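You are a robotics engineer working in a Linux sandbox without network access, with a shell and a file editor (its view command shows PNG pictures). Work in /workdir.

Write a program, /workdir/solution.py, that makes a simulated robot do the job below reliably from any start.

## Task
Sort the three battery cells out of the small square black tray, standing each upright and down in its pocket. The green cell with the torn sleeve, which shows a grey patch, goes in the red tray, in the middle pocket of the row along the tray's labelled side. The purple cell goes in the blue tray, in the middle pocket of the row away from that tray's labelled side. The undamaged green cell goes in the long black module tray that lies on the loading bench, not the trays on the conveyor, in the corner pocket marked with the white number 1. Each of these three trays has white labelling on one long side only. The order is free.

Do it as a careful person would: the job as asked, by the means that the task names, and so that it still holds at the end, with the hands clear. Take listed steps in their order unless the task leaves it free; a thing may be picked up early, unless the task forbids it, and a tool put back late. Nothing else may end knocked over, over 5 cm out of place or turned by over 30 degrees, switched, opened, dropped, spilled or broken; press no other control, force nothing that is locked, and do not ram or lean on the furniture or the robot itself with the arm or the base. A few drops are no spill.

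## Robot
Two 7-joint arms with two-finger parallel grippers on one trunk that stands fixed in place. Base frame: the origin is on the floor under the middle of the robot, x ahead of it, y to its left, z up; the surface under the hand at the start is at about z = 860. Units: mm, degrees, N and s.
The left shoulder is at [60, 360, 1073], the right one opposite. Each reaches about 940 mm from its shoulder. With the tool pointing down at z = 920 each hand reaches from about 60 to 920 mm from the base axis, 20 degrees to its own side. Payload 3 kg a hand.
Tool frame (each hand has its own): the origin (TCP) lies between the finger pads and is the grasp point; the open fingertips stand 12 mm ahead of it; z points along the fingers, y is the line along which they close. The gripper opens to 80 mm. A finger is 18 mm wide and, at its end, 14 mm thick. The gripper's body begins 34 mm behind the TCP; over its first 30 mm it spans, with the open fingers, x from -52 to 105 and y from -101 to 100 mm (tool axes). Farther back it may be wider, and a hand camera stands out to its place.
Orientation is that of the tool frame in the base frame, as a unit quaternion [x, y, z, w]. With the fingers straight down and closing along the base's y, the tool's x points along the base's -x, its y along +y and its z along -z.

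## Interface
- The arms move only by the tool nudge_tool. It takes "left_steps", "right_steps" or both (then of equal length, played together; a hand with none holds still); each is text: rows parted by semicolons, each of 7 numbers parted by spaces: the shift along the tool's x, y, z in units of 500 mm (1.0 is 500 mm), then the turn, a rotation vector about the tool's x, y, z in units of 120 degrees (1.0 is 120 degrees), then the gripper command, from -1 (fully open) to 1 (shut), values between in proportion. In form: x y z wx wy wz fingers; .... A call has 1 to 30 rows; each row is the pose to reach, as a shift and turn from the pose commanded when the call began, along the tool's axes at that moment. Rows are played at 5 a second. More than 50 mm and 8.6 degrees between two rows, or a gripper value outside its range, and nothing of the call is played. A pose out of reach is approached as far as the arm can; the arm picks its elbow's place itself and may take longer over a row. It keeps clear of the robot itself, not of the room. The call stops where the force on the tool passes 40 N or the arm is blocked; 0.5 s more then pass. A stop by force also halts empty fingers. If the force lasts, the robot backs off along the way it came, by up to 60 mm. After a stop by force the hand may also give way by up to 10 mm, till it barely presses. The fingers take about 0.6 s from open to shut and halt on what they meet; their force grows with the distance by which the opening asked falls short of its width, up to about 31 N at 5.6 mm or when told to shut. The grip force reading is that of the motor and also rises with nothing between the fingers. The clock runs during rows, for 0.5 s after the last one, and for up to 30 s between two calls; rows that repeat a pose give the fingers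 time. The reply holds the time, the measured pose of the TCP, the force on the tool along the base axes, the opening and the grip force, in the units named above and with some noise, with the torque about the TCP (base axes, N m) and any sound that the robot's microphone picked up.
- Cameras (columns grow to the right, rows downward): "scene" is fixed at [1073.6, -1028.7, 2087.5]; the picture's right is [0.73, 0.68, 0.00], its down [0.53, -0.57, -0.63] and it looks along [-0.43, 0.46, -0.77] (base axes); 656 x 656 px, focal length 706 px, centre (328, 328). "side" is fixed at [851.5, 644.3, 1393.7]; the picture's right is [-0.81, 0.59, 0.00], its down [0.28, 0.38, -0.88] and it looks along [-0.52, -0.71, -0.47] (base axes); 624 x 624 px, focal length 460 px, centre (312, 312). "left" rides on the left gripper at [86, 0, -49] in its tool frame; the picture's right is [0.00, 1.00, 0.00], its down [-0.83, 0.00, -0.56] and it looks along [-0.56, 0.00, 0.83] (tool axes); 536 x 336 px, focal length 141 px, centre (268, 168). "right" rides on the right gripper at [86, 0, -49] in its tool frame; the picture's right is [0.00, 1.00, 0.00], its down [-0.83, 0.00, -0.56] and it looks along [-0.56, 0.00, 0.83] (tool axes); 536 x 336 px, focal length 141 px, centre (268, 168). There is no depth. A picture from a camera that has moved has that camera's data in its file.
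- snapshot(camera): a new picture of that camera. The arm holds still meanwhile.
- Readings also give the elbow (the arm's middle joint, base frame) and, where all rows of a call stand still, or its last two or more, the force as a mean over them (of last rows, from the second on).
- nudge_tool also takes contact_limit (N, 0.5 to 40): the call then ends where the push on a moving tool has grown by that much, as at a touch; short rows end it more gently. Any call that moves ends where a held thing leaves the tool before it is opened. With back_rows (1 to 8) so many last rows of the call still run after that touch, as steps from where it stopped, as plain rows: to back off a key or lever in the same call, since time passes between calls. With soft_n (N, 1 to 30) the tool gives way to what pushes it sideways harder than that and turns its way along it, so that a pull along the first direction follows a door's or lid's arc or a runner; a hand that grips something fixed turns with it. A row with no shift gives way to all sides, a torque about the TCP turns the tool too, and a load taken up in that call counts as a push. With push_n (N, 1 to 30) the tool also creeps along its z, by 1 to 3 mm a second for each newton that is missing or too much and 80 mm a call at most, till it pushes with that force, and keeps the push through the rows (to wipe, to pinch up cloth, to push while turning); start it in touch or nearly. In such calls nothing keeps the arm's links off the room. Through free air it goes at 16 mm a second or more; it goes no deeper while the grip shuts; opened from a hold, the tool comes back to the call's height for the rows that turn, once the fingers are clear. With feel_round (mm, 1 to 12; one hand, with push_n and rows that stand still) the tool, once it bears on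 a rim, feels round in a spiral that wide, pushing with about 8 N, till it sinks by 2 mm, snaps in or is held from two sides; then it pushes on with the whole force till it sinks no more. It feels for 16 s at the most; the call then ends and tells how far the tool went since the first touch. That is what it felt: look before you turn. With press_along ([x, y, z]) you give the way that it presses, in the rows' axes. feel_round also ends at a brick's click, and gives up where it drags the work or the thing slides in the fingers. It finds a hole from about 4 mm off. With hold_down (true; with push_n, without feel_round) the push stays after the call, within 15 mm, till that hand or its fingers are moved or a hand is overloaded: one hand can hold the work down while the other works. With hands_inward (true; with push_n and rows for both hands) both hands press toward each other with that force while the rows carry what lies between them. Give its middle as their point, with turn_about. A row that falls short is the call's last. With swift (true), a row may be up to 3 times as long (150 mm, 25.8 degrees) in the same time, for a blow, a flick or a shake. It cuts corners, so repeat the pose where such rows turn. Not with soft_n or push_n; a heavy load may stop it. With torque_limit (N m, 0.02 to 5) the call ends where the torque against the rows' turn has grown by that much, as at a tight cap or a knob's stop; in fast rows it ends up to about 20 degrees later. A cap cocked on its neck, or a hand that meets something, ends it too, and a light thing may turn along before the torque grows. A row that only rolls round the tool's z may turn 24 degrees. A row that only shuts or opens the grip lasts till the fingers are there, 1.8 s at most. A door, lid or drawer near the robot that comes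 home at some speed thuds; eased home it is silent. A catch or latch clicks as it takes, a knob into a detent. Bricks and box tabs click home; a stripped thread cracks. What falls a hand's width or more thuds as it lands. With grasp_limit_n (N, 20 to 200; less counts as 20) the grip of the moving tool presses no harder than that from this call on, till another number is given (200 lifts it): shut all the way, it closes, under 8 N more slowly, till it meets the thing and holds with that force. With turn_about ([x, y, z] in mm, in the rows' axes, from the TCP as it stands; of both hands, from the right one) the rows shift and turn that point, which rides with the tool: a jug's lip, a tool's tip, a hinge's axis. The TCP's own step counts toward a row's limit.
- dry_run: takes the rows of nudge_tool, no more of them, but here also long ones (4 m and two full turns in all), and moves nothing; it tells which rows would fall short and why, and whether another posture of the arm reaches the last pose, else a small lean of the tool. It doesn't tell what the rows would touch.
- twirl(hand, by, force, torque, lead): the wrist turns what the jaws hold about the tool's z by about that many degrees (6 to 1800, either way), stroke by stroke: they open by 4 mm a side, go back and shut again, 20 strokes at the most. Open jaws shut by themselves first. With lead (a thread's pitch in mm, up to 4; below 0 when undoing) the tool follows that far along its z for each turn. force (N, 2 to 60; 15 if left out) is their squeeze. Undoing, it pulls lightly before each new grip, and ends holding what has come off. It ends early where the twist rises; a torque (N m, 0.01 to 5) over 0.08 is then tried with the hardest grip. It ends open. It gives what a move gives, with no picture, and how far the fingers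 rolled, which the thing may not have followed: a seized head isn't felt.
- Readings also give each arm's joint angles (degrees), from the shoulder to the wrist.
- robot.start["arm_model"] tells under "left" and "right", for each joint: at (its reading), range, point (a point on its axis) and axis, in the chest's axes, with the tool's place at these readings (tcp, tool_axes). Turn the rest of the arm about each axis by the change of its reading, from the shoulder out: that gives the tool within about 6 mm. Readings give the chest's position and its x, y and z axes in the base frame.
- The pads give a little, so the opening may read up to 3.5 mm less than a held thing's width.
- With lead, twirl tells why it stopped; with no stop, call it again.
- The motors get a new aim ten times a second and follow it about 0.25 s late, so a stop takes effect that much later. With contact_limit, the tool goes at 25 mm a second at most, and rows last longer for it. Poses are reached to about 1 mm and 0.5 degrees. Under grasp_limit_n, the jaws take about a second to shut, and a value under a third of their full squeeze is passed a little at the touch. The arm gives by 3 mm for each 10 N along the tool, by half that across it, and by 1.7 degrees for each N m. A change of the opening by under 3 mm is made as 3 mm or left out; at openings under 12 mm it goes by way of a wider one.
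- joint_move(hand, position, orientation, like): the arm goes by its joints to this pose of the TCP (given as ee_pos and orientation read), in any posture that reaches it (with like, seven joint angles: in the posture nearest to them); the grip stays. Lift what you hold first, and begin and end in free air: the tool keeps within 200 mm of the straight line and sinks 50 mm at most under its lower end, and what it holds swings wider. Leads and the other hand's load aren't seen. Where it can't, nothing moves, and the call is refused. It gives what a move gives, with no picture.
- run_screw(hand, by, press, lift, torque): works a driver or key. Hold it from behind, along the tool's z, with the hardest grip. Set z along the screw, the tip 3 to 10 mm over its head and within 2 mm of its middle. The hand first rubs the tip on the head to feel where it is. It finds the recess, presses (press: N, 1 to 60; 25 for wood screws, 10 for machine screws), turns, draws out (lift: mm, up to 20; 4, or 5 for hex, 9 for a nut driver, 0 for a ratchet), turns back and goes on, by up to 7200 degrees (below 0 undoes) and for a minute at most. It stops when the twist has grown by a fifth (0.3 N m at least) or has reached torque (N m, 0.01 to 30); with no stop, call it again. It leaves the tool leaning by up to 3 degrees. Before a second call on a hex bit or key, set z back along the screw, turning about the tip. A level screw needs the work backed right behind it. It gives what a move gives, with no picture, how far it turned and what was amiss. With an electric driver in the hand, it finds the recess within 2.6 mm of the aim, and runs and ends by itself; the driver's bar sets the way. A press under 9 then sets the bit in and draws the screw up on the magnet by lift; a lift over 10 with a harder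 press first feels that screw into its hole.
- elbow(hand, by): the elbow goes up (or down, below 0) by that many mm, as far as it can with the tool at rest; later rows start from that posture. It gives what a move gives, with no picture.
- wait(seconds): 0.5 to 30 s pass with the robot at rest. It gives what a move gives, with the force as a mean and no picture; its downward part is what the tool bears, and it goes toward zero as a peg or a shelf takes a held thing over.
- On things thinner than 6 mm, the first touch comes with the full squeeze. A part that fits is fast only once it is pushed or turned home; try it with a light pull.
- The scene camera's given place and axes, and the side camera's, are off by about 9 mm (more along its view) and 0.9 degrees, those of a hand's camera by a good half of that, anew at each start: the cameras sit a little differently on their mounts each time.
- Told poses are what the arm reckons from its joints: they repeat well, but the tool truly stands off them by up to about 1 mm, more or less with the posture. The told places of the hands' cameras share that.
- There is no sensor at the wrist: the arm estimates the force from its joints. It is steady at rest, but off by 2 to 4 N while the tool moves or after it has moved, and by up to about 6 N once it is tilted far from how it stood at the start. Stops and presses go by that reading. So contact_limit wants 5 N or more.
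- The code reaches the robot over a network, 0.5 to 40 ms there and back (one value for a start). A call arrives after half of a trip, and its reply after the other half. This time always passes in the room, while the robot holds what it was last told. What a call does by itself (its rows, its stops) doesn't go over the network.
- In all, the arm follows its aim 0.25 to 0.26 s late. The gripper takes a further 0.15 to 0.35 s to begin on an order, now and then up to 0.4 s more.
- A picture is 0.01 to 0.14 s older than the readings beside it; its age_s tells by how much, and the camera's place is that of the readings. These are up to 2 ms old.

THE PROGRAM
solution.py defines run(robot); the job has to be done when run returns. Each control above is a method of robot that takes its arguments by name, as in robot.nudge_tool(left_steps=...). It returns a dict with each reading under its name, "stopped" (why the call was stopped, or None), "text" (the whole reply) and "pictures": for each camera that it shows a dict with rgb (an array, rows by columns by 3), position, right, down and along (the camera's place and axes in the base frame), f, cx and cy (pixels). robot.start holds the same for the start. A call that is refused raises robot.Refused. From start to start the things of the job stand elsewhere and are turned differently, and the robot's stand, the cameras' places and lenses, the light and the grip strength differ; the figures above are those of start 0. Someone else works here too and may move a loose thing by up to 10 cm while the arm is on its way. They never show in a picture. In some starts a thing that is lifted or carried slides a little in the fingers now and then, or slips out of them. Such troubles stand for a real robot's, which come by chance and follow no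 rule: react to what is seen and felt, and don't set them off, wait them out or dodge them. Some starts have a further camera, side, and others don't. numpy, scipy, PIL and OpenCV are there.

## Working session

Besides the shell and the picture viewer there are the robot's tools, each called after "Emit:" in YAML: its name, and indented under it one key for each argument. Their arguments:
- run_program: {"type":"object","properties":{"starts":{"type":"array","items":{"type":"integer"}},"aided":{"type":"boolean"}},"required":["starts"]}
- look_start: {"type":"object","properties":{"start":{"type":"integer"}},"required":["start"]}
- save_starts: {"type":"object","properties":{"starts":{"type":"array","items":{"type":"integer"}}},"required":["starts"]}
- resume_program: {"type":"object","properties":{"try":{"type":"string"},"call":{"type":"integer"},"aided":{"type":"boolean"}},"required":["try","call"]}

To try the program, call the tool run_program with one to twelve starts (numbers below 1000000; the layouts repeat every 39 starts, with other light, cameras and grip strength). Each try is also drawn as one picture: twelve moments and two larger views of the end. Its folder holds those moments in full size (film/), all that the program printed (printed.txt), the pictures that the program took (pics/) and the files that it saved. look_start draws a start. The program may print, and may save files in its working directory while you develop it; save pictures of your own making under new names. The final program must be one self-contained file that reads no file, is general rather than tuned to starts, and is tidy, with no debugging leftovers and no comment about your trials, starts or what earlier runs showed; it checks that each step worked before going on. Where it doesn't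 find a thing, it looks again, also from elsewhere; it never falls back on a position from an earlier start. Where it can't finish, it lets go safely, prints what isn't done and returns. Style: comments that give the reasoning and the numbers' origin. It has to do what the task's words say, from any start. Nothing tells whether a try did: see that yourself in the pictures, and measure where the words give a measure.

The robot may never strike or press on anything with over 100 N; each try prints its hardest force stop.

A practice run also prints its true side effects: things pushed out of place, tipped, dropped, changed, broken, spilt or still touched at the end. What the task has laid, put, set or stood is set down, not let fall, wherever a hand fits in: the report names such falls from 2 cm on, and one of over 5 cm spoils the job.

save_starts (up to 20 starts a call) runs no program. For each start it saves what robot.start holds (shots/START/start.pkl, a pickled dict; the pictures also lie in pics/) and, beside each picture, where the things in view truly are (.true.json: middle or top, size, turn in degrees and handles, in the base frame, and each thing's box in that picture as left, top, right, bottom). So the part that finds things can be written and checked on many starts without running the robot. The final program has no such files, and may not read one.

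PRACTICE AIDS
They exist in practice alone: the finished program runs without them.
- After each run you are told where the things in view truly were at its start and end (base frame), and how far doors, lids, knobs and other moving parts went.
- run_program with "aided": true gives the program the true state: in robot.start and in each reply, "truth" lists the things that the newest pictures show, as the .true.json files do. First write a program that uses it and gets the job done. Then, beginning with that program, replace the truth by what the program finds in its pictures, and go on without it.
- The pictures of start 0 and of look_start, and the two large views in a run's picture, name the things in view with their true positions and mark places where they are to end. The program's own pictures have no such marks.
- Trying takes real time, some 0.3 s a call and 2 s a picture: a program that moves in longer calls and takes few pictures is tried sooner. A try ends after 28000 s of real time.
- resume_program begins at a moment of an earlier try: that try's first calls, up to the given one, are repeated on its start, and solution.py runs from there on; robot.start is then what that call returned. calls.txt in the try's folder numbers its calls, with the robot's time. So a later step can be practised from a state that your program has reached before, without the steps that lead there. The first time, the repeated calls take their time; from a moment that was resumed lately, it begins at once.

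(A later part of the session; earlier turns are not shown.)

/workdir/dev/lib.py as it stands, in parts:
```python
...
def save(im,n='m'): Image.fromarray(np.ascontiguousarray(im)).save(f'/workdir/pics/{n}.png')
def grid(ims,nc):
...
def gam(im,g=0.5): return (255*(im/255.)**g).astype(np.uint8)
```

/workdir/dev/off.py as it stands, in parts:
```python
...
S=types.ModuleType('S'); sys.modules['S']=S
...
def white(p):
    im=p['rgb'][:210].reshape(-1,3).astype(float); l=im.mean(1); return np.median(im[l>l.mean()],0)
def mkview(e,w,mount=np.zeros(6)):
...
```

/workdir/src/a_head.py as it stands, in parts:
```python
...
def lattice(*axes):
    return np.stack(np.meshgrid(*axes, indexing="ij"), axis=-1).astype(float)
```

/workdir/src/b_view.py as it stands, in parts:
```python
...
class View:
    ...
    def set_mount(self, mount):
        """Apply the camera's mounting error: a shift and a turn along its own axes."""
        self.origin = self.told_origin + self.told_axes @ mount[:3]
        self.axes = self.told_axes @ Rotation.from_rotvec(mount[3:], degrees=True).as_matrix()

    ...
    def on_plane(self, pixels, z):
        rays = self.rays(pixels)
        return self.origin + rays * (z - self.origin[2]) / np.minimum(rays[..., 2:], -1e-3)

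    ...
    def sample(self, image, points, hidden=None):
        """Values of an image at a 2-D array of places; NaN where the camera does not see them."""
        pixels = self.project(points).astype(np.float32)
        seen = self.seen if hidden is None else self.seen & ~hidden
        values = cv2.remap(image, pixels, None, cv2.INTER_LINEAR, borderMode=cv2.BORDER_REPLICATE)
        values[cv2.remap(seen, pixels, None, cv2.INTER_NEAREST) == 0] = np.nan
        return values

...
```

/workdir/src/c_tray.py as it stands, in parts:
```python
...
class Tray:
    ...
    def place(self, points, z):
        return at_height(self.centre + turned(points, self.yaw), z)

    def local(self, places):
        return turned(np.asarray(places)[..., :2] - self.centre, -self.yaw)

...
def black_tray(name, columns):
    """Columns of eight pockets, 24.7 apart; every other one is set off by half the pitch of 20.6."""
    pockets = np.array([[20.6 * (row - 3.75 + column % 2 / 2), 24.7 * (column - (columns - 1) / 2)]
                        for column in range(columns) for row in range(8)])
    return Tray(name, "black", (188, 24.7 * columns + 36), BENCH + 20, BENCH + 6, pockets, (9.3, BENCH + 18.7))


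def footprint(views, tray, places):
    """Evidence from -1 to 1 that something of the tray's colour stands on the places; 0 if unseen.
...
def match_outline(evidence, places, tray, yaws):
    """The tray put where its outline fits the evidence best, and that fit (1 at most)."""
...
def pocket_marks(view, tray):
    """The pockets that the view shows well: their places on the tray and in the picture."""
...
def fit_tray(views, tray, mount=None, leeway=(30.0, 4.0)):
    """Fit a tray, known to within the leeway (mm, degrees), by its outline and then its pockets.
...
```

```bash
cd /workdir && ls . dev src runs && cat src/a_head.py src/b_view.py
```

```text
.:
dev
pics
runs
shots
solution.py
src
start0

dev:
explore1.py
explore2.py
lib.py
mont.py
off.py
t.py
tab.py
tab2.py
view.py

runs:
003_start1
004_start1
005_start0
005_start2
005_start4
005_start5
005_start6
005_start7
005_start8
005_start9
006_start2
007_start8
008_start8

src:
a_head.py
b_view.py
c_tray.py
d_cell.py
"""Sort three battery cells from the square black tray into their pockets.

Lengths are in mm, angles in degrees, places in the robot's base frame.
"""
from dataclasses import dataclass, field, replace

import cv2
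import numpy as np
from scipy import ndimage
from scipy.optimize import least_squares
from scipy.spatial.transform import Rotation

BENCH = 860.0                        # height of the bench, from the robot's description
UP = np.array([0.0, 0.0, 1.0])
CELL_RADIUS, CELL_LENGTH = 9.15, 65.0  # a sleeved cell of the 18650 size


class Trouble(Exception):
    """A step has not worked; the text says which."""


def unit(vector):
    return vector / np.linalg.norm(vector, axis=-1, keepdims=True)


def wrapped(angle, period=360.0):
    return (angle + period / 2) % period - period / 2


def heading(vector):
    return np.degrees(np.arctan2(vector[1], vector[0]))


def turned(points, yaw):
    """Points of the plane, turned about the origin."""
    c, s = np.cos(np.radians(yaw)), np.sin(np.radians(yaw))
    return np.asarray(points, float) @ np.array([[c, s], [-s, c]])


def at_height(points, z):
    points = np.asarray(points, float)[..., :2]
    return np.concatenate([points, np.full(points.shape[:-1] + (1,), z)], axis=-1)


def lattice(*axes):
    return np.stack(np.meshgrid(*axes, indexing="ij"), axis=-1).astype(float)


# ---------------------------------------------------------------- pictures

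class View:
    """A picture of a hand camera, with the pose that it was taken from.

    Colours are divided by the bench's, so the bench reads about (1, 1, 1)
    whatever the light and the camera's colour cast.
    """

    def __init__(self, picture, white, mount):
        self.rgb = picture["rgb"].astype(np.float32) / np.float32(white)
        self.focal = picture["f"]
        self.middle = np.array([picture["cx"], picture["cy"]]) - 0.5
        self.told_origin = np.array(picture["position"], float)
        told_axes = np.array([picture[key] for key in ("right", "down", "along")]).T
        self.told_axes = Rotation.from_matrix(told_axes).as_matrix()
        self.seen = np.ones(self.rgb.shape[:2], np.uint8)
        self.set_mount(mount)

    def set_mount(self, mount):
        """Apply the camera's mounting error: a shift and a turn along its own axes."""
        self.origin = self.told_origin + self.told_axes @ mount[:3]
        self.axes = self.told_axes @ Rotation.from_rotvec(mount[3:], degrees=True).as_matrix()

    def project(self, points):
        local = (points - self.origin) @ self.axes
        return self.middle + self.focal * local[..., :2] / np.maximum(local[..., 2:], 1.0)

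    def rays(self, pixels):
        return unit(at_height((pixels - self.middle) / self.focal, 1.0) @ self.axes.T)

    def on_plane(self, pixels, z):
        rays = self.rays(pixels)
        return self.origin + rays * (z - self.origin[2]) / np.minimum(rays[..., 2:], -1e-3)

    def outline(self, points, grow=0):
        """Mask of the convex body with these corners, widened by some pixels."""
        hull = cv2.convexHull(np.round(self.project(points.reshape(-1, 3))).astype(np.int32))
        mask = cv2.fillConvexPoly(np.zeros_like(self.seen), hull, 1)
        return cv2.dilate(mask, np.ones((2 * grow + 1,) * 2, np.uint8)) > 0

    def sample(self, image, points, hidden=None):
        """Values of an image at a 2-D array of places; NaN where the camera does not see them."""
        pixels = self.project(points).astype(np.float32)
        seen = self.seen if hidden is None else self.seen & ~hidden
        values = cv2.remap(image, pixels, None, cv2.INTER_LINEAR, borderMode=cv2.BORDER_REPLICATE)
        values[cv2.remap(seen, pixels, None, cv2.INTER_NEAREST) == 0] = np.nan
        return values

    def strength(self, colour):
        """How much each pixel shows of a colour: about 1 on the thing, 0 or less on the bench.

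        The divisors are the things' colours as measured against the bench.
        """
        red, green, blue = cv2.split(self.rgb)
        if colour == "red":
            return (red - np.maximum(green, blue)) / 0.5
        if colour == "blue":        # the second term keeps purple out
            return (blue - red - 2 * np.maximum(red - green, 0)) / 0.3
        if colour == "green":       # the second term keeps yellow and the beige floor out
            return (green - blue - 3 * np.maximum(red - green, 0)) / 0.55
        if colour == "purple":
            return np.minimum(2 * (red - green), blue - green) / 0.35
        brightest, dullest = self.rgb.max(axis=2), self.rgb.min(axis=2)
        return (0.8 - brightest - (brightest - dullest)) / 0.5      # black: dark and without hue

    @property
    def grey(self):
        return self.rgb.mean(axis=2)
```

```bash
cd /workdir && cat src/c_tray.py src/d_cell.py
```

```text
# ------------------------------------------------------------------- trays

@dataclass
class Tray:
    """A tray in its own frame: y runs along it and +x is its labelled side."""
    name: str
    colour: str
    size: tuple                 # over the ribs
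    top: float                  # height of its top face
    floor: float                # height of its pockets' floors
    pockets: np.ndarray
    rim: tuple                  # radius and height of the edge that shows round a pocket
    centre: np.ndarray = None
    yaw: float = 0.0

    def place(self, points, z):
        return at_height(self.centre + turned(points, self.yaw), z)

    def local(self, places):
        return turned(np.asarray(places)[..., :2] - self.centre, -self.yaw)

    def covers(self, places, margin=0.0):
        return np.all(np.abs(self.local(places)) < np.array(self.size) / 2 + margin, axis=-1)


# The trays' measures were taken from rectified pictures of them.
def coloured_tray(colour):
    pockets = lattice([-18, 18], [-36, 0, 36]).reshape(-1, 2)
    return Tray(f"{colour} tray", colour, (86, 122), BENCH + 26, BENCH + 4, pockets, (11.0, BENCH + 26))


def black_tray(name, columns):
    """Columns of eight pockets, 24.7 apart; every other one is set off by half the pitch of 20.6."""
    pockets = np.array([[20.6 * (row - 3.75 + column % 2 / 2), 24.7 * (column - (columns - 1) / 2)]
                        for column in range(columns) for row in range(8)])
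    return Tray(name, "black", (188, 24.7 * columns + 36), BENCH + 20, BENCH + 6, pockets, (9.3, BENCH + 18.7))


def footprint(views, tray, places):
    """Evidence from -1 to 1 that something of the tray's colour stands on the places; 0 if unseen.

    A side wall also has the colour, but only under the tray does it show both
    at the height of the top and at that of the bench.
    """
    total, weights = np.zeros(places.shape[:2]), np.full(places.shape[:2], 1e-9)
    for view in views:
        image = np.clip(4 * view.strength(tray.colour) - 2, -1, 1)
        value = np.minimum(*(view.sample(image, at_height(places, z), sleeves(view)) for z in (tray.top, BENCH)))
        # Steep views count most: slanting ones are coarse and show sheen.
        weight = np.isfinite(value) * unit(view.origin - at_height(places, tray.top))[..., 2] ** 4
        total += weight * np.nan_to_num(value)
        weights += weight
    return (total / weights).astype(np.float32)


def sleeves(view):
    """Where cells hide what is behind them."""
    mask = np.maximum(view.strength("green"), view.strength("purple")) > 0.35
    return ndimage.binary_dilation(ndimage.binary_fill_holes(ndimage.binary_opening(mask)), iterations=2)


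def match_outline(evidence, places, tray, yaws):
    """The tray put where its outline fits the evidence best, and that fit (1 at most)."""
    step = places[1, 0, 0] - places[0, 0, 0]
    half = np.array(tray.size) / 2
    border = 12.0               # the strip round the tray that should not have its colour
    reach = int((np.linalg.norm(half) + 2 * border) / step)
    offsets = step * lattice(*[np.arange(-reach, reach + 1)] * 2)
    best = (-np.inf, None)
    for yaw in yaws:
        outside = np.max(np.abs(turned(offsets, -yaw)) - half, axis=-1)
        inner = np.clip(0.5 - outside / step, 0, 1)
        strip = np.clip(0.5 - (outside - border) / step, 0, 1) - inner
        pattern = 0.6 * inner / inner.sum() - 0.4 * strip / strip.sum()
        fits = cv2.filter2D(evidence, -1, pattern.astype(np.float32), borderType=cv2.BORDER_CONSTANT)
        index = np.unravel_index(np.argmax(fits), fits.shape)
        if fits[index] > best[0]:
            best = (fits[index], replace(tray, centre=places[index].copy(), yaw=yaw))
    return best[1], best[0]


def pocket_marks(view, tray):
    """The pockets that the view shows well: their places on the tray and in the picture."""
    radius, z = tray.rim
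    step, search = 0.5, 8.0     # the search stays under half the pitch, clear of the next pocket
    sight = view.origin - tray.place(tray.pockets, z)
    pockets = tray.pockets[unit(sight)[:, 2] > 0.55]
    if not len(pockets):
        return pockets, pockets
    low, high = pockets.min(axis=0) - 24, pockets.max(axis=0) + 24
    places = lattice(np.arange(low[0], high[0], step), np.arange(low[1], high[1], step))
    flat = view.sample(np.log(view.grey + 0.1), tray.place(places, z), sleeves(view))
    slopes = np.nan_to_num(np.gradient(cv2.GaussianBlur(flat, (0, 0), 1.2)))
    slopes /= np.hypot(*slopes) + 0.1       # evened out, so that a glint does not pull the ring
    offsets = step * lattice(*[np.arange(-28, 29)] * 2)
    distance = np.linalg.norm(offsets, axis=-1)
    ring = np.exp(-0.5 * ((distance - radius) / 0.6) ** 2)
    ring /= ring.sum()
    response = sum(cv2.filter2D(slopes[k], -1, ring * offsets[..., k] / radius) for k in (0, 1))
    covered = cv2.filter2D(np.isnan(flat).astype(np.float32), -1, ring)
    found, span = [], int(search / step)
    for pocket in pockets:
        i, j = np.round((pocket - low) / step).astype(int) - span
        window = response[i:i + 2 * span + 1, j:j + 2 * span + 1]
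        a, b = np.unravel_index(np.argmax(window), window.shape)
        if 0 < a < 2 * span and 0 < b < 2 * span and window[a, b] > 0.15 and covered[i + a, j + b] < 0.1:
            peak = [i + a + vertex(window[a - 1:a + 2, b]), j + b + vertex(window[a, b - 1:b + 2])]
            found.append([pocket, view.project(tray.place(low + step * np.array(peak), z))])
    found = np.reshape(found, (-1, 2, 2))
    return found[:, 0], found[:, 1]


def vertex(values):
    """Where the parabola through three values peaks, counted from the middle one."""
    return 0.5 * (values[0] - values[2]) / np.minimum(values[0] - 2 * values[1] + values[2], -1e-9)


def fit_tray(views, tray, mount=None, leeway=(30.0, 4.0)):
    """Fit a tray, known to within the leeway (mm, degrees), by its outline and then its pockets.

    With a mount given, the camera's mounting is fitted too, which takes views
    with the hand turned differently. Returns the tray, or None if the pockets
    do not bear it out, and the mount.
    """
    step = max(2.0, leeway[0] / 35)
    span = np.arange(0, np.hypot(*tray.size) / 2 + leeway[0] + 12, step)
    places = tray.centre + lattice(*[np.r_[-span[:0:-1], span]] * 2)
    marks = []
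    for view in views:
        evidence = footprint([view], tray, places)
        rough, _ = match_outline(evidence, places, tray, tray.yaw + np.arange(-leeway[1], leeway[1] + 1, 2.0))
        rough, _ = match_outline(evidence, places, tray, rough.yaw + np.arange(-1, 1.1, 0.5))
        marks.append(pocket_marks(view, rough))
    if min(len(pockets) for pockets, _ in marks) < 3:
        return None, mount

    def posed(values):
        return replace(tray, centre=rough.centre + values[:2], yaw=rough.yaw + values[2])

    def misses(values):
        if mount is not None:
            for view in views:
                view.set_mount(values[3:])
        return np.concatenate([posed(values).local(view.on_plane(pixels, tray.rim[1])) - pockets
                               for view, (pockets, pixels) in zip(views, marks)])

    # Weak priors; the description gives a hand camera some 5 mm and 0.5 degrees of error.
    spread = np.array([30, 30, 10, 4, 4, 4, 0.3, 0.3, 0.3])
    first = np.zeros(3) if mount is None else np.r_[0, 0, 0, mount]
    values = least_squares(lambda v: np.r_[misses(v).ravel() / 0.4, v / spread[:len(v)]], first, loss="soft_l1").x
    miss = np.median(np.linalg.norm(misses(values), axis=1))
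    fit_tray.last = (miss, [len(m[0]) for m in marks], values[:3])  #DEV
    return (posed(values), values[3:]) if miss < 0.8 else (None, mount)


# ------------------------------------------------------------------- cells

CIRCLE = np.array([[np.cos(a), np.sin(a)] for a in np.radians(np.arange(0, 360, 10))])


@dataclass
class Cell:
    """A cell; its axis points to the plain metal end, which is up in the square tray."""
    colour: str
    centre: np.ndarray
    axis: np.ndarray = field(default_factory=UP.copy)

    @property
    def foot(self):
        return self.centre - self.axis * CELL_LENGTH / 2

    @property
    def head(self):
        return self.centre + self.axis * CELL_LENGTH / 2

    @property
    def tilt(self):
        return np.degrees(np.arccos(np.clip(self.axis[2], -1, 1)))

    @property
    def across(self):
        """Two unit vectors square to the axis and to each other."""
        first = unit(np.cross(self.axis, np.eye(3)[np.argmin(np.abs(self.axis))]))
        return np.array([first, np.cross(self.axis, first)])

    def rims(self, sunk_to=None):
        """Points round both ends; of a cell in a pocket, round the part that stands out."""
        points = np.array([self.foot, self.head])[:, None] + CELL_RADIUS * CIRCLE @ self.across
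        if sunk_to is not None and abs(self.axis[2]) > 0.8:
            points += np.maximum(sunk_to - points[..., 2:], 0) * self.axis / self.axis[2]
        return points.reshape(-1, 3)

    def nudged(self, change):
        """The cell shifted by change[:3] and with its axis tipped by change[3:] degrees."""
        return replace(self, centre=self.centre + change[:3], axis=unit(self.axis + np.radians(change[3:]) @ self.across))


def sleeve_hull(view, colour, area):
    """The hull of the sleeve patches that reach into an area of the picture, or None."""
    strength = cv2.GaussianBlur(np.maximum(view.strength(colour), 0), (0, 0), 0.7)
    labels, _ = ndimage.label(ndimage.binary_opening(strength > 0.35))
    core = np.isin(labels, labels[area & (labels > 0)])
    if core.sum() < 25:
        return None
    # The edge lies where the colour has halved; the pale rim of an end still shows about 0.2.
    level = np.maximum(0.5 * ndimage.maximum_filter(strength, 5), 0.13)
    whole = ndimage.binary_dilation(core, iterations=12, mask=strength > 0.13) & (strength > level)
    return cv2.convexHull(cv2.findNonZero(whole.astype(np.uint8)))[:, 0].astype(float)


def hull_misses(view, hull, cell, sunk_to=None):
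    """By how many pixels the cell's silhouette passes the hull, in each of 36 directions."""
    model = view.project(cell.rims(sunk_to))
    return (model @ CIRCLE.T).max(axis=0) - (hull @ CIRCLE.T).max(axis=0) - 0.3     # the hull joins pixel centres


def fit_resting_cell(views, hulls, colour, place, surface):
    """The cell, standing or lying near a place, whose silhouettes match the hulls; and the miss in pixels."""
    best = (np.inf, None)
    for axis in [UP, *at_height(CIRCLE[:18:4], 0.0)]:
        guess = Cell(colour, place, axis)
        fit = least_squares(lambda change: np.concatenate([
            hull_misses(view, hull, guess.nudged(change), surface - 1.5) for view, hull in zip(views, hulls)]),
            np.zeros(5), loss="soft_l1", max_nfev=25, ftol=1e-3)
        if np.abs(fit.fun).mean() < best[0]:
            best = (np.abs(fit.fun).mean(), guess.nudged(fit.x))
        if best[0] < 0.6:
            break
    return best[1], best[0]


def side_edges(view, cell):
    """The bounds of the cell's side as the camera sees it: pixels, and the outward direction at each.

    The ends are rounded, which draws their edges in by about 0.3.
    """
    sight = view.origin - cell.centre
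    sight -= (sight @ cell.axis) * cell.axis
    frame = np.array([unit(sight), np.cross(cell.axis, unit(sight))])
    graze = np.arccos(CELL_RADIUS / np.linalg.norm(sight))
    half = CELL_LENGTH / 2 - 0.3
    arc, run = np.linspace(-0.9, 0.9, 9), np.linspace(-half + 4, half - 4, 14)
    pixels, outward = [], []
    for angle, along in ((arc, -half), (arc, half), (graze, run), (-graze, run)):
        angle, along = np.broadcast_arrays(angle, along)
        line = view.project(cell.centre + along[:, None] * cell.axis
                            + CELL_RADIUS * np.c_[np.cos(angle), np.sin(angle)] @ frame)
        normal = turned(unit(np.gradient(line, axis=0)), 90)
        pixels.append(line)
        outward.append(normal * np.sign(np.sum(normal * (line - view.project(cell.centre)))))
    return np.concatenate(pixels), np.concatenate(outward)


def fit_held_cell(view, expected, grip_point):
    """The cell between the fingers as the hand's camera shows it, or None if it is not there.

    One view tells depth poorly, so the fit also uses that a sliding or
    swivelling cell still passes between the pads where it was gripped.
    """
    hull = sleeve_hull(view, expected.colour, view.outline(grip_point + 4 * np.r_[np.eye(3), -np.eye(3)], 8))
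    if hull is None:
        return None

    def strain(cell):
        stray = [np.cross(one.centre - grip_point, one.axis) for one in (cell, expected)]
        return np.r_[(stray[0] - stray[1]) / 0.3, np.degrees(cell.axis - expected.axis) / 2]

    cell = expected.nudged(least_squares(
        lambda change: np.r_[hull_misses(view, hull, expected.nudged(change)) / 4, strain(expected.nudged(change))],
        np.zeros(5), loss="soft_l1", f_scale=0.3, ftol=1e-3).x)
    strength = np.clip(view.strength(cell.colour), 0, 2)
    for reach in (9, 3, 2):
        pixels, outward = side_edges(view, cell)
        steps = np.arange(-reach - 1, reach + 1.01, 0.1)
        probes = (pixels[:, None] + steps[:, None] * outward[:, None]).astype(np.float32)
        profile = cv2.remap(strength, probes, None, cv2.INTER_CUBIC)
        fall = profile[:, :-20] - profile[:, 20:]
        edges = pixels + steps[10 + fall.argmax(axis=1), None] * outward
        sharp = fall.max(axis=1) > 0.12

        def misses(change, start=cell):
            return np.sum((side_edges(view, start.nudged(change))[0] - edges) * outward, axis=1)[sharp]

        fit = least_squares(lambda change, start=cell: np.r_[np.arctan(misses(change)), strain(start.nudged(change))],
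                            np.zeros(5), ftol=1e-4)
        miss = np.median(np.abs(misses(fit.x))) if sharp.mean() > 0.5 else np.inf
        cell = cell.nudged(fit.x)
    fit_held_cell.last = (miss, sharp.mean())  #DEV
    return cell if miss < 1.2 else None
```

```bash
cd /workdir && cat dev/lib.py dev/off.py dev/t.py dev/view.py dev/explore2.py
```

```text
import pickle, json, glob, numpy as np, cv2
from PIL import Image
from scipy.spatial.transform import Rotation as Rot
def proj(p,P):
    M=np.array([p['right'],p['down'],p['along']]); q=(P-np.array(p['position']))@M.T
    z=np.maximum(q[...,2],1e-3)
    return np.stack([p['cx']+p['f']*q[...,0]/z-0.5,p['cy']+p['f']*q[...,1]/z-0.5],-1)
def ortho(p,c,yaw,z,xr,yr,res):
    a=np.radians(yaw); X,Y=np.meshgrid(np.arange(xr[0],xr[1],res),np.arange(yr[0],yr[1],res),indexing='ij')
    P=np.stack([c[0]+np.cos(a)*X-np.sin(a)*Y,c[1]+np.sin(a)*X+np.cos(a)*Y,X*0+z],-1)
    uv=proj(p,P).astype(np.float32)
    return cv2.remap(p['rgb'],uv[...,0],uv[...,1],cv2.INTER_CUBIC)
def save(im,n='m'): Image.fromarray(np.ascontiguousarray(im)).save(f'/workdir/pics/{n}.png')
def grid(ims,nc):
    ims=list(ims)
    h=max(i.shape[0] for i in ims); w=max(i.shape[1] for i in ims)
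    out=[]
    for i in ims:
        c=np.zeros((h,w,3),np.uint8); c[:i.shape[0],:i.shape[1]]=i if i.ndim==3 else i[...,None]; out.append(c)
    ims=out
    while len(ims)%nc: ims.append(ims[0]*0)
    return np.vstack([np.hstack(ims[i:i+nc]) for i in range(0,len(ims),nc)])
def gam(im,g=0.5): return (255*(im/255.)**g).astype(np.uint8)
import sys, glob, time
from lib import *
import types
S=types.ModuleType('S'); sys.modules['S']=S
exec(compile(''.join(open(f).read() for f in sorted(glob.glob('/workdir/src/*.py'))),'sol','exec'),S.__dict__)
np.set_printoptions(precision=2,suppress=True,linewidth=200)
def white(p):
    im=p['rgb'][:210].reshape(-1,3).astype(float); l=im.mean(1); return np.median(im[l>l.mean()],0)
def mkview(e,w,mount=np.zeros(6)):
    tag,side,r,sn,T=e
    v=S.View(sn['pictures'][side],w,mount)
    R=Rot.from_quat(r[side+'_orientation']).as_matrix(); p=np.array(r[side+'_ee_pos']); o=r[side+'_grip_width']/2
    for sg in(-1,1):
        pts=np.array([[x,sg*(o+y),z] for x in(-11,11) for y,z in[(-2,13),(16,13),(16,-10),(-2,-10)]]); v.seen[v.outline(pts@R.T+p,3)]=0
        pts=np.array([[x,sg*(o+y),z] for x in(-12,12) for y,z in[(8,-10),(17,-10),(32,-40),(8,-40)]]); v.seen[v.outline(pts@R.T+p,3)]=0
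    v.seen[296:]=0
    v.tool=(p,R)
    return v
from off import *
from dataclasses import replace
for s in (0,2,4,5,6,7,8,9):
    log=pickle.load(open(f'/workdir/runs/005_start{s}/log.pkl','rb'))
    W={e[1]:white(e[3]['pictures'][e[1]]) for e in log[:2]}
    T=log[-1][4]
    for tray,n,i0,pk,loc,cn,col in [(S.coloured_tray('red'),'reject tray',2,'reject tray middle front pocket',(18,0),'torn','green'),(S.coloured_tray('blue'),'sample tray',9,'sample tray middle back pocket',(-18,0),'purple','purple'),(S.black_tray('m',20),'module tray',16,'module tray front left corner pocket',(66.95,-234.65),'green','green')]:
        t0=time.time()
        tr=replace(tray,centre=np.array(T[n]['centre'][:2])+[6,-5],yaw=T[n]['yaw']+1)
        side=log[i0][1]; m=np.zeros(6)
        vs=[mkview(log[i],W[side]) for i in(i0,i0+1)]
        for k in range(2): tr,m=S.fit_tray(vs,tr,m)
        print(s,cn[0],m,round(S.fit_tray.last[0],2),end=' | ')
        e=log[i0+2]; v=mkview(e,W[side],m); c=S.Cell(col,np.array(e[4][cn+' battery cell']['centre']))
        h=S.sleeve_hull(v,col,v.outline(c.rims(),5)); c2,ms=S.fit_resting_cell([v],[h],col,c.centre+[5,5,5],880)
        print(c2.centre-c.centre,round(c2.tilt,1),round(ms,2),end=' | ')
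        for j in (4,5):
            e=log[i0+j]; v=mkview(e,W[side],m); p,R=v.tool
            c=S.fit_held_cell(v,S.Cell(col,p+R@[0,0,16.],-R[:,2]),p)
            if c is None: print('none',end=' | '); continue
            print(R.T@(c.foot-p),np.degrees(R.T@c.axis)[:2].round(1),round(S.fit_held_cell.last[0],2),end=' | ')
        if c is not None:
            t2,_=S.fit_tray([v],tr)
            if t2: print((c.foot-t2.place(loc,0))[:2],np.array(e[4][cn+' battery cell']['centre'][:2])-e[4][pk]['top'][:2],end='')
        print('',round(time.time()-t0,1))
import sys, glob, numpy as np, cv2
from PIL import Image
# usage: view.py folder scale ncols idx...
fs=sorted(f for f in glob.glob(sys.argv[1]+'/pics/*.png'))
k=float(sys.argv[2]); nc=int(sys.argv[3])
sel=[]
for a in sys.argv[4:]:
    if '-' in a: x,y=a.split('-'); sel+=list(range(int(x),int(y)+1))
    else: sel.append(int(a))
ims=[]
for i in sel:
    for f in fs:
        n=f.split('/')[-1]
        if int(n.split('_')[0])==i:
            im=np.array(Image.open(f).convert('RGB'))
            if im.shape[:2]!=(336,536):
                c=np.zeros((int(336*k),int(536*k),3),np.uint8); h=c.shape[0]; c[:,:h]=cv2.resize(im,(h,h),interpolation=cv2.INTER_AREA); im=c
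            else: im=cv2.resize(im,(int(536*k),int(336*k)),interpolation=cv2.INTER_CUBIC)
            cv2.putText(im,n[:-4],(5,im.shape[0]-8),0,0.6,(255,255,0),2); ims.append(im)
while len(ims)%nc: ims.append(ims[0]*0)
Image.fromarray(np.vstack([np.hstack(ims[i:i+nc]) for i in range(0,len(ims),nc)])).save('/workdir/pics/m.png')
import numpy as np, pickle, time
from scipy.spatial.transform import Rotation as Rot
F=open('dbg.txt','w')
def down(yaw, pitch=0):
    return (Rot.from_euler('z', yaw, degrees=True)*Rot.from_quat([0,1,0,0])*Rot.from_euler('y',pitch,degrees=True)).as_matrix()
T={}; log=[]
def upd(r):
    for t in r.get('truth',[]):
        o=T.get(t['name']); T[t['name']]=t
        if o and 'cell' not in t['name']:
            a=np.array(o.get('centre',o.get('top'))); b=np.array(t.get('centre',t.get('top')))
            if np.linalg.norm(a-b)>3: print('MOVED',t['name'],a,b,o.get('yaw'),t.get('yaw'),r.get('clock')); print('MOVED',t['name'],a,b,file=F)
class Arm:
    def __init__(s, robot, side):
        s.robot=robot; s.side=side; s.r=robot.start; s.grip=-1; s.cell=None
    @property
    def p(s): return np.array(s.r[s.side+'_ee_pos'],float)
    @property
    def R(s): return Rot.from_quat(s.r[s.side+'_orientation']).as_matrix()
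    def move(s,p,R,step=40,**kw):
        while True:
            d=s.R.T@(np.array(p,float)-s.p); w=Rot.from_matrix(s.R.T@R).as_rotvec(degrees=True)
            n=max(1,int(np.ceil(max(np.linalg.norm(d)/step,np.linalg.norm(w)/8))))
            m=min(n,30)
            rows=';'.join(' '.join(f'{v:.6f}' for v in [*(d*k/n/500),*(w*k/n/120),s.grip]) for k in range(1,m+1))
            s.r=s.robot.nudge_tool(**{s.side+'_steps':rows},**kw); upd(s.r)
            print('move',s.side,np.round(p,1),'err',np.round(s.p-p,1),s.r['stopped'],s.r['clock'],s.r[s.side+'_force'],s.r[s.side+'_grip_width'],s.r[s.side+'_grip_force'],(T[s.cell]['centre'],T[s.cell]['tilt']) if s.cell else '',file=F,flush=True)
            if s.r['stopped']: print(s.r['text'].split('clock')[0],file=F)
            if s.r['stopped'] and 'contact_limit' not in kw: print('STOP',s.r['stopped'],s.r['clock'],s.cell)
            if m==n or s.r['stopped']: return
    def fingers(s,g):
        s.grip=g
        s.r=s.robot.nudge_tool(**{s.side+'_steps':f'0 0 0 0 0 0 {g};0 0 0 0 0 0 {g}'}); upd(s.r)
        print('grip',g,s.r['stopped'],s.r['clock'],s.r[s.side+'_force'],s.r[s.side+'_grip_width'],s.r[s.side+'_grip_force'],(T[s.cell]['centre'],T[s.cell]['tilt']) if s.cell else '',file=F,flush=True)
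    def snap(s,tag):
        r=s.robot.snapshot(camera=s.side); upd(r)
        log.append((tag,s.side,dict(s.r),dict(r),dict(T)))

def run(robot):
    upd(robot.start)
    L=Arm(robot,'left'); Rr=Arm(robot,'right')
    xy=lambda n:list(T[n].get('top',T[n].get('centre'))[:2])
    L.move([400,300,1180],down(0)); L.snap('survey')
    Rr.move([400,-450,1180],down(0)); Rr.snap('survey')
    for A,cell,pocket,top in [(L,'torn battery cell','reject tray middle front pocket',886),(L,'purple battery cell','sample tray middle back pocket',886),(Rr,'green battery cell','module tray front left corner pocket',880)]:
        A.cell=cell
        for yaw in (50,-50):
            A.move(xy(pocket)+[1010],down(yaw)); A.snap('tray')
        A.move(xy(cell)+[1020],down(0))
        A.move(xy(cell)+[960],down(0)); A.snap('pre')
        A.grip=-0.2
        A.move(xy(cell)+[955],down(0))
        A.move(xy(cell)+[915],down(0),step=20)
        A.fingers(1); A.snap('shut')
        A.move(list(A.p[:2])+[1000],down(0),step=20); A.snap('lift')
        A.move(xy(pocket)+[1000],down(0),step=30)
        A.move(xy(pocket)+[top+49+8],down(0),step=20); A.snap('hover')
        if A.r[A.side+'_grip_width']>10:
            A.move(xy(pocket)+[top+49+4],down(0),step=20)
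            A.move(xy(pocket)+[T[pocket]['top'][2]+49-4],down(0),step=4,contact_limit=8)
        A.fingers(-0.2)
        A.move(list(A.p[:2])+[980],down(0),step=20); A.snap('after')
        A.grip=-1
        A.move(list(A.p[:2])+[1050],down(0))
        print(cell,T[cell]['centre'],T[cell]['tilt'],T[pocket]['top'])
        if cell[0]=='p': L.move([400,400,1180],down(0))
    pickle.dump(log,open('log.pkl','wb'))
```

```bash
cd /workdir/dev && cat > t2.py <<'E'
from off import *
from dataclasses import replace
s=0
log=pickle.load(open(f'/workdir/runs/005_start{s}/log.pkl','rb'))
W={e[1]:white(e[3]['pictures'][e[1]]) for e in log[:2]}
T=log[-1][4]; n='module tray'
tray=replace(S.black_tray('m',20),centre=np.array(T[n]['centre'][:2]),yaw=T[n]['yaw'])
ims=[]
for i in (16,17):
    v=mkview(log[i],W['right'])
    step=2.; span=np.arange(0,np.hypot(*tray.size)/2+42,step); places=tray.centre+S.lattice(*[np.r_[-span[:0:-1],span]]*2)
    ev=S.footprint([v],tray,places)
    r,sc=S.match_outline(ev,places,tray,tray.yaw+np.arange(-4,5,1.))
    print(tray.local(r.centre),r.yaw-tray.yaw,sc)
    pk,px=S.pocket_marks(v,r)
    im=cv2.resize(log[i][3]['pictures']['right']['rgb'],None,fx=1.5,fy=1.5)
    im=gam(im,0.7)
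    for q in px: cv2.circle(im,tuple(np.round((q+0.5)*1.5-0.5).astype(int)),1,(255,0,0),-1)
    ims+= [im,cv2.resize(((ev+1)*127).astype(np.uint8),(504,504))]
save(grid(ims,2))
E
python3 t2.py
```

```text
[-2.15 -5.6 ] 0.0 0.6781105
[ 1.15 -2.58] 0.0 0.28009668
```

View /workdir/pics/m.png

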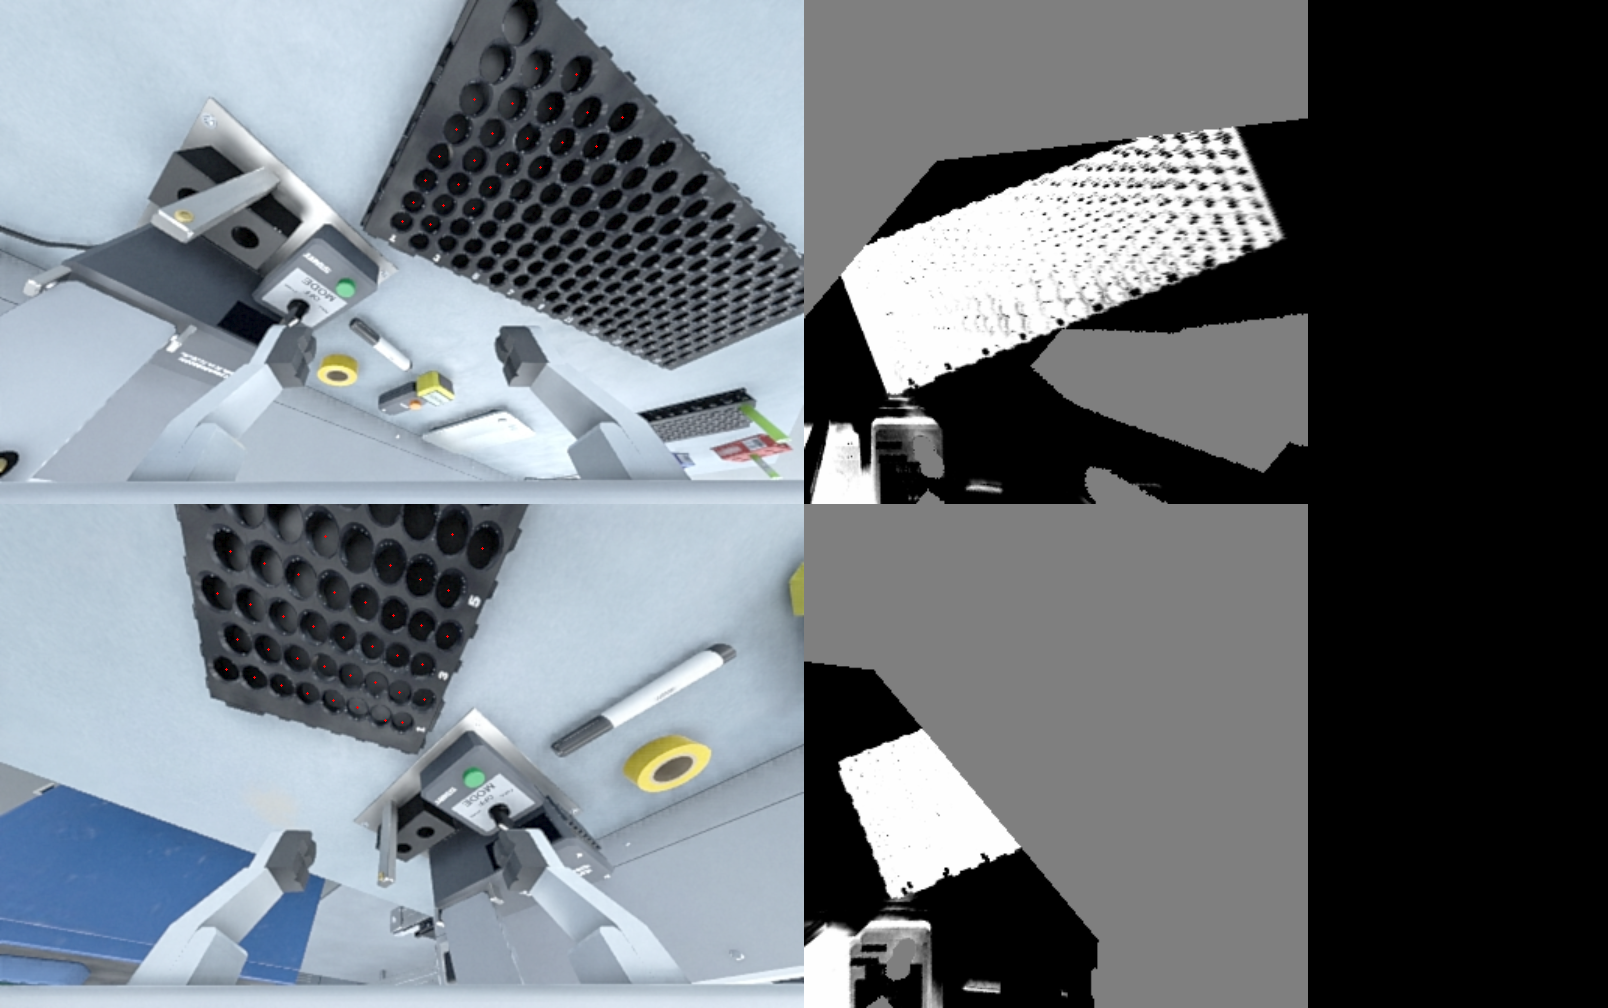

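```bash
cd /workdir/dev && cat > t2.py <<'E'
from off import *
from dataclasses import replace
ims=[]
for s in (0,6):
  log=pickle.load(open(f'/workdir/runs/005_start{s}/log.pkl','rb'))
  W={e[1]:white(e[3]['pictures'][e[1]]) for e in log[:2]}
  T=log[-1][4]; n='module tray'
  tray=replace(S.black_tray('m',20),centre=np.array(T[n]['centre'][:2]),yaw=T[n]['yaw'])
  vs=[mkview(log[i],W['right']) for i in (16,17)]
  m=np.zeros(6)
  t,m=S.fit_tray(vs,tray,m); print(S.fit_tray.last,m)
  if t is None: t=tray
  else:
    t2,m2=S.fit_tray(vs,t,m); print(S.fit_tray.last,m2)
    for v in vs: v.set_mount(m)
  for v in vs+[mkview(log[21],W['right'],m)]:
    P=S.lattice(np.arange(-10,95,.2),np.arange(-265,-160,.2))
    flat=v.sample(v.grey,t.place(P,880))
    im=np.repeat((255*np.clip(np.nan_to_num(flat)/0.6,0,1)**0.7).astype(np.uint8)[...,None],3,2)
    pk,px=S.pocket_marks(v,t)
    q=t.local(v.on_plane(px,t.rim[1]))
    for a,b in zip(pk,q):
        a=(a-[-10,-265])[::-1]*5; b=(b-[-10,-265])[::-1]*5
        cv2.circle(im,tuple(a.astype(int)),2,(255,0,0),-1)
        cv2.line(im,tuple(a.astype(int)),tuple((a+5*(b-a)).astype(int)),(0,255,0),1)
    ims.append(im)
save(grid(ims,3))
E
python3 t2.py
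```

```text
Traceback (most recent call last):
  File "/workdir/dev/t2.py", line 11, in <module>
    t,m=S.fit_tray(vs,tray,m); print(S.fit_tray.last,m)
                                     ^^^^^^^^^^^^^^^
AttributeError: 'function' object has no attribute 'last'
```

View /workdir/pics/m.png

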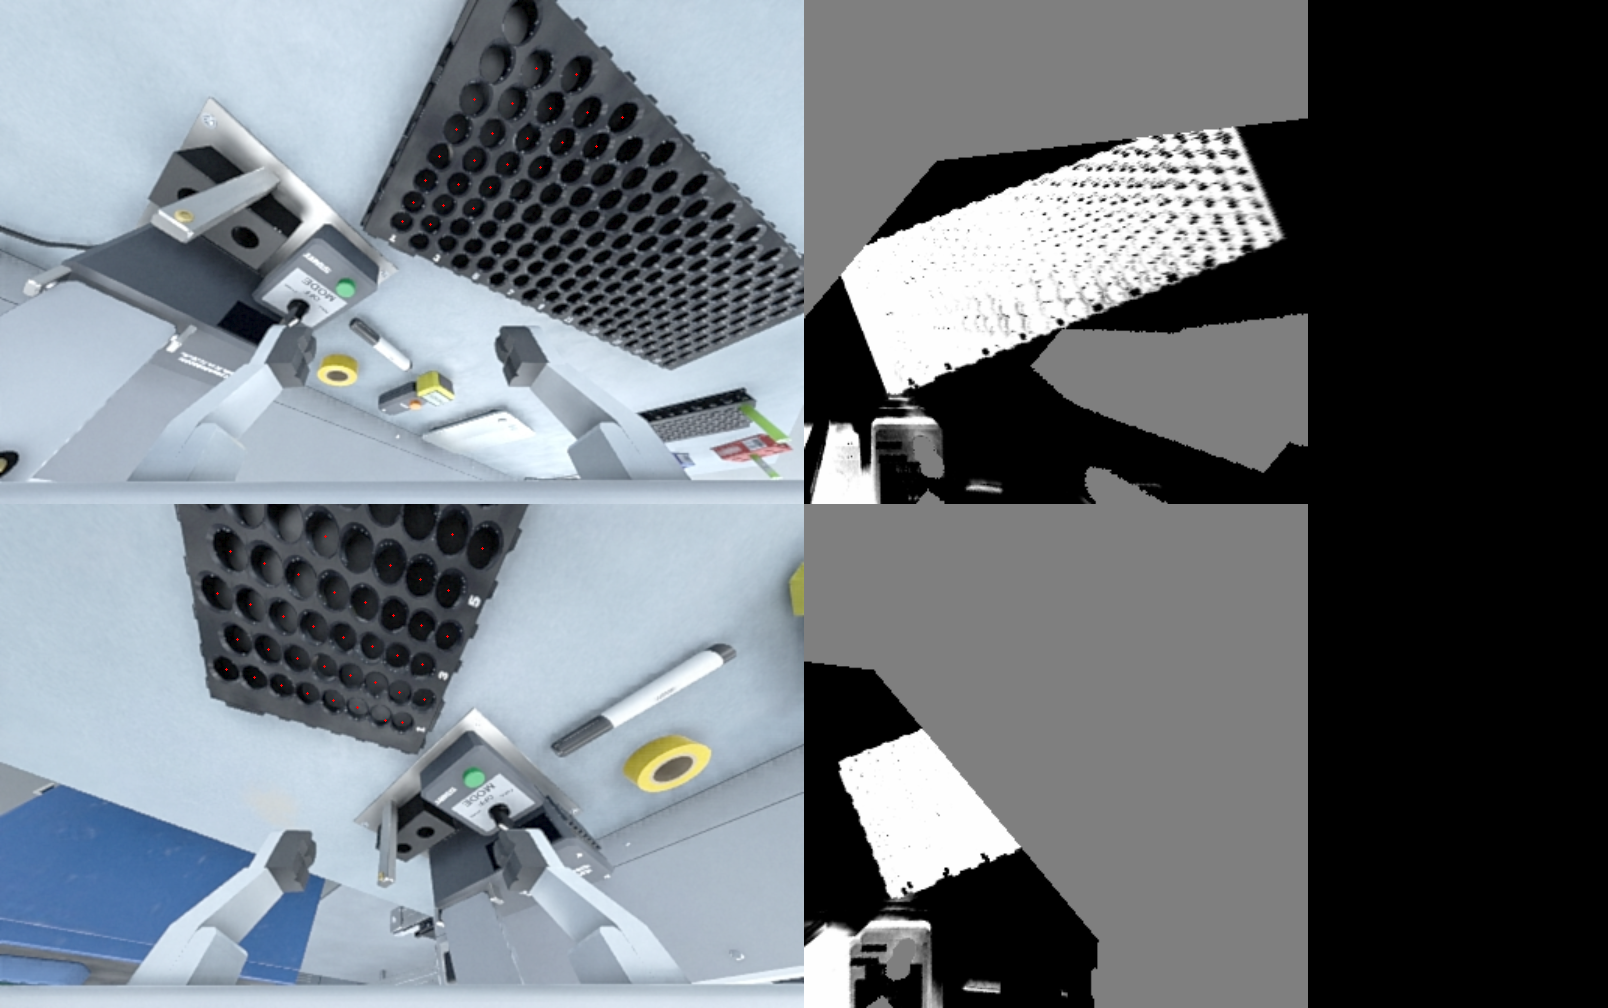

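```bash
cd /workdir/dev && cat > t3.py <<'E'
from off import *
from dataclasses import replace
s=0
log=pickle.load(open(f'/workdir/runs/005_start{s}/log.pkl','rb'))
W={e[1]:white(e[3]['pictures'][e[1]]) for e in log[:2]}
T=log[-1][4]; n='module tray'
print(T[n],log[16][4][n])
E
python3 t3.py
```

```text
{'name': 'module tray', 'centre': [480.0, -681.0, 870.0], 'size': [192.0, 534.0, 20.0], 'yaw': 21.0, 'tilt': 0, 'foot_top_z': [860.0, 880.0]} {'name': 'module tray', 'centre': [480.0, -681.0, 870.0], 'size': [192.0, 534.0, 20.0], 'yaw': 21.0, 'tilt': 0, 'foot_top_z': [860.0, 880.0]}
```

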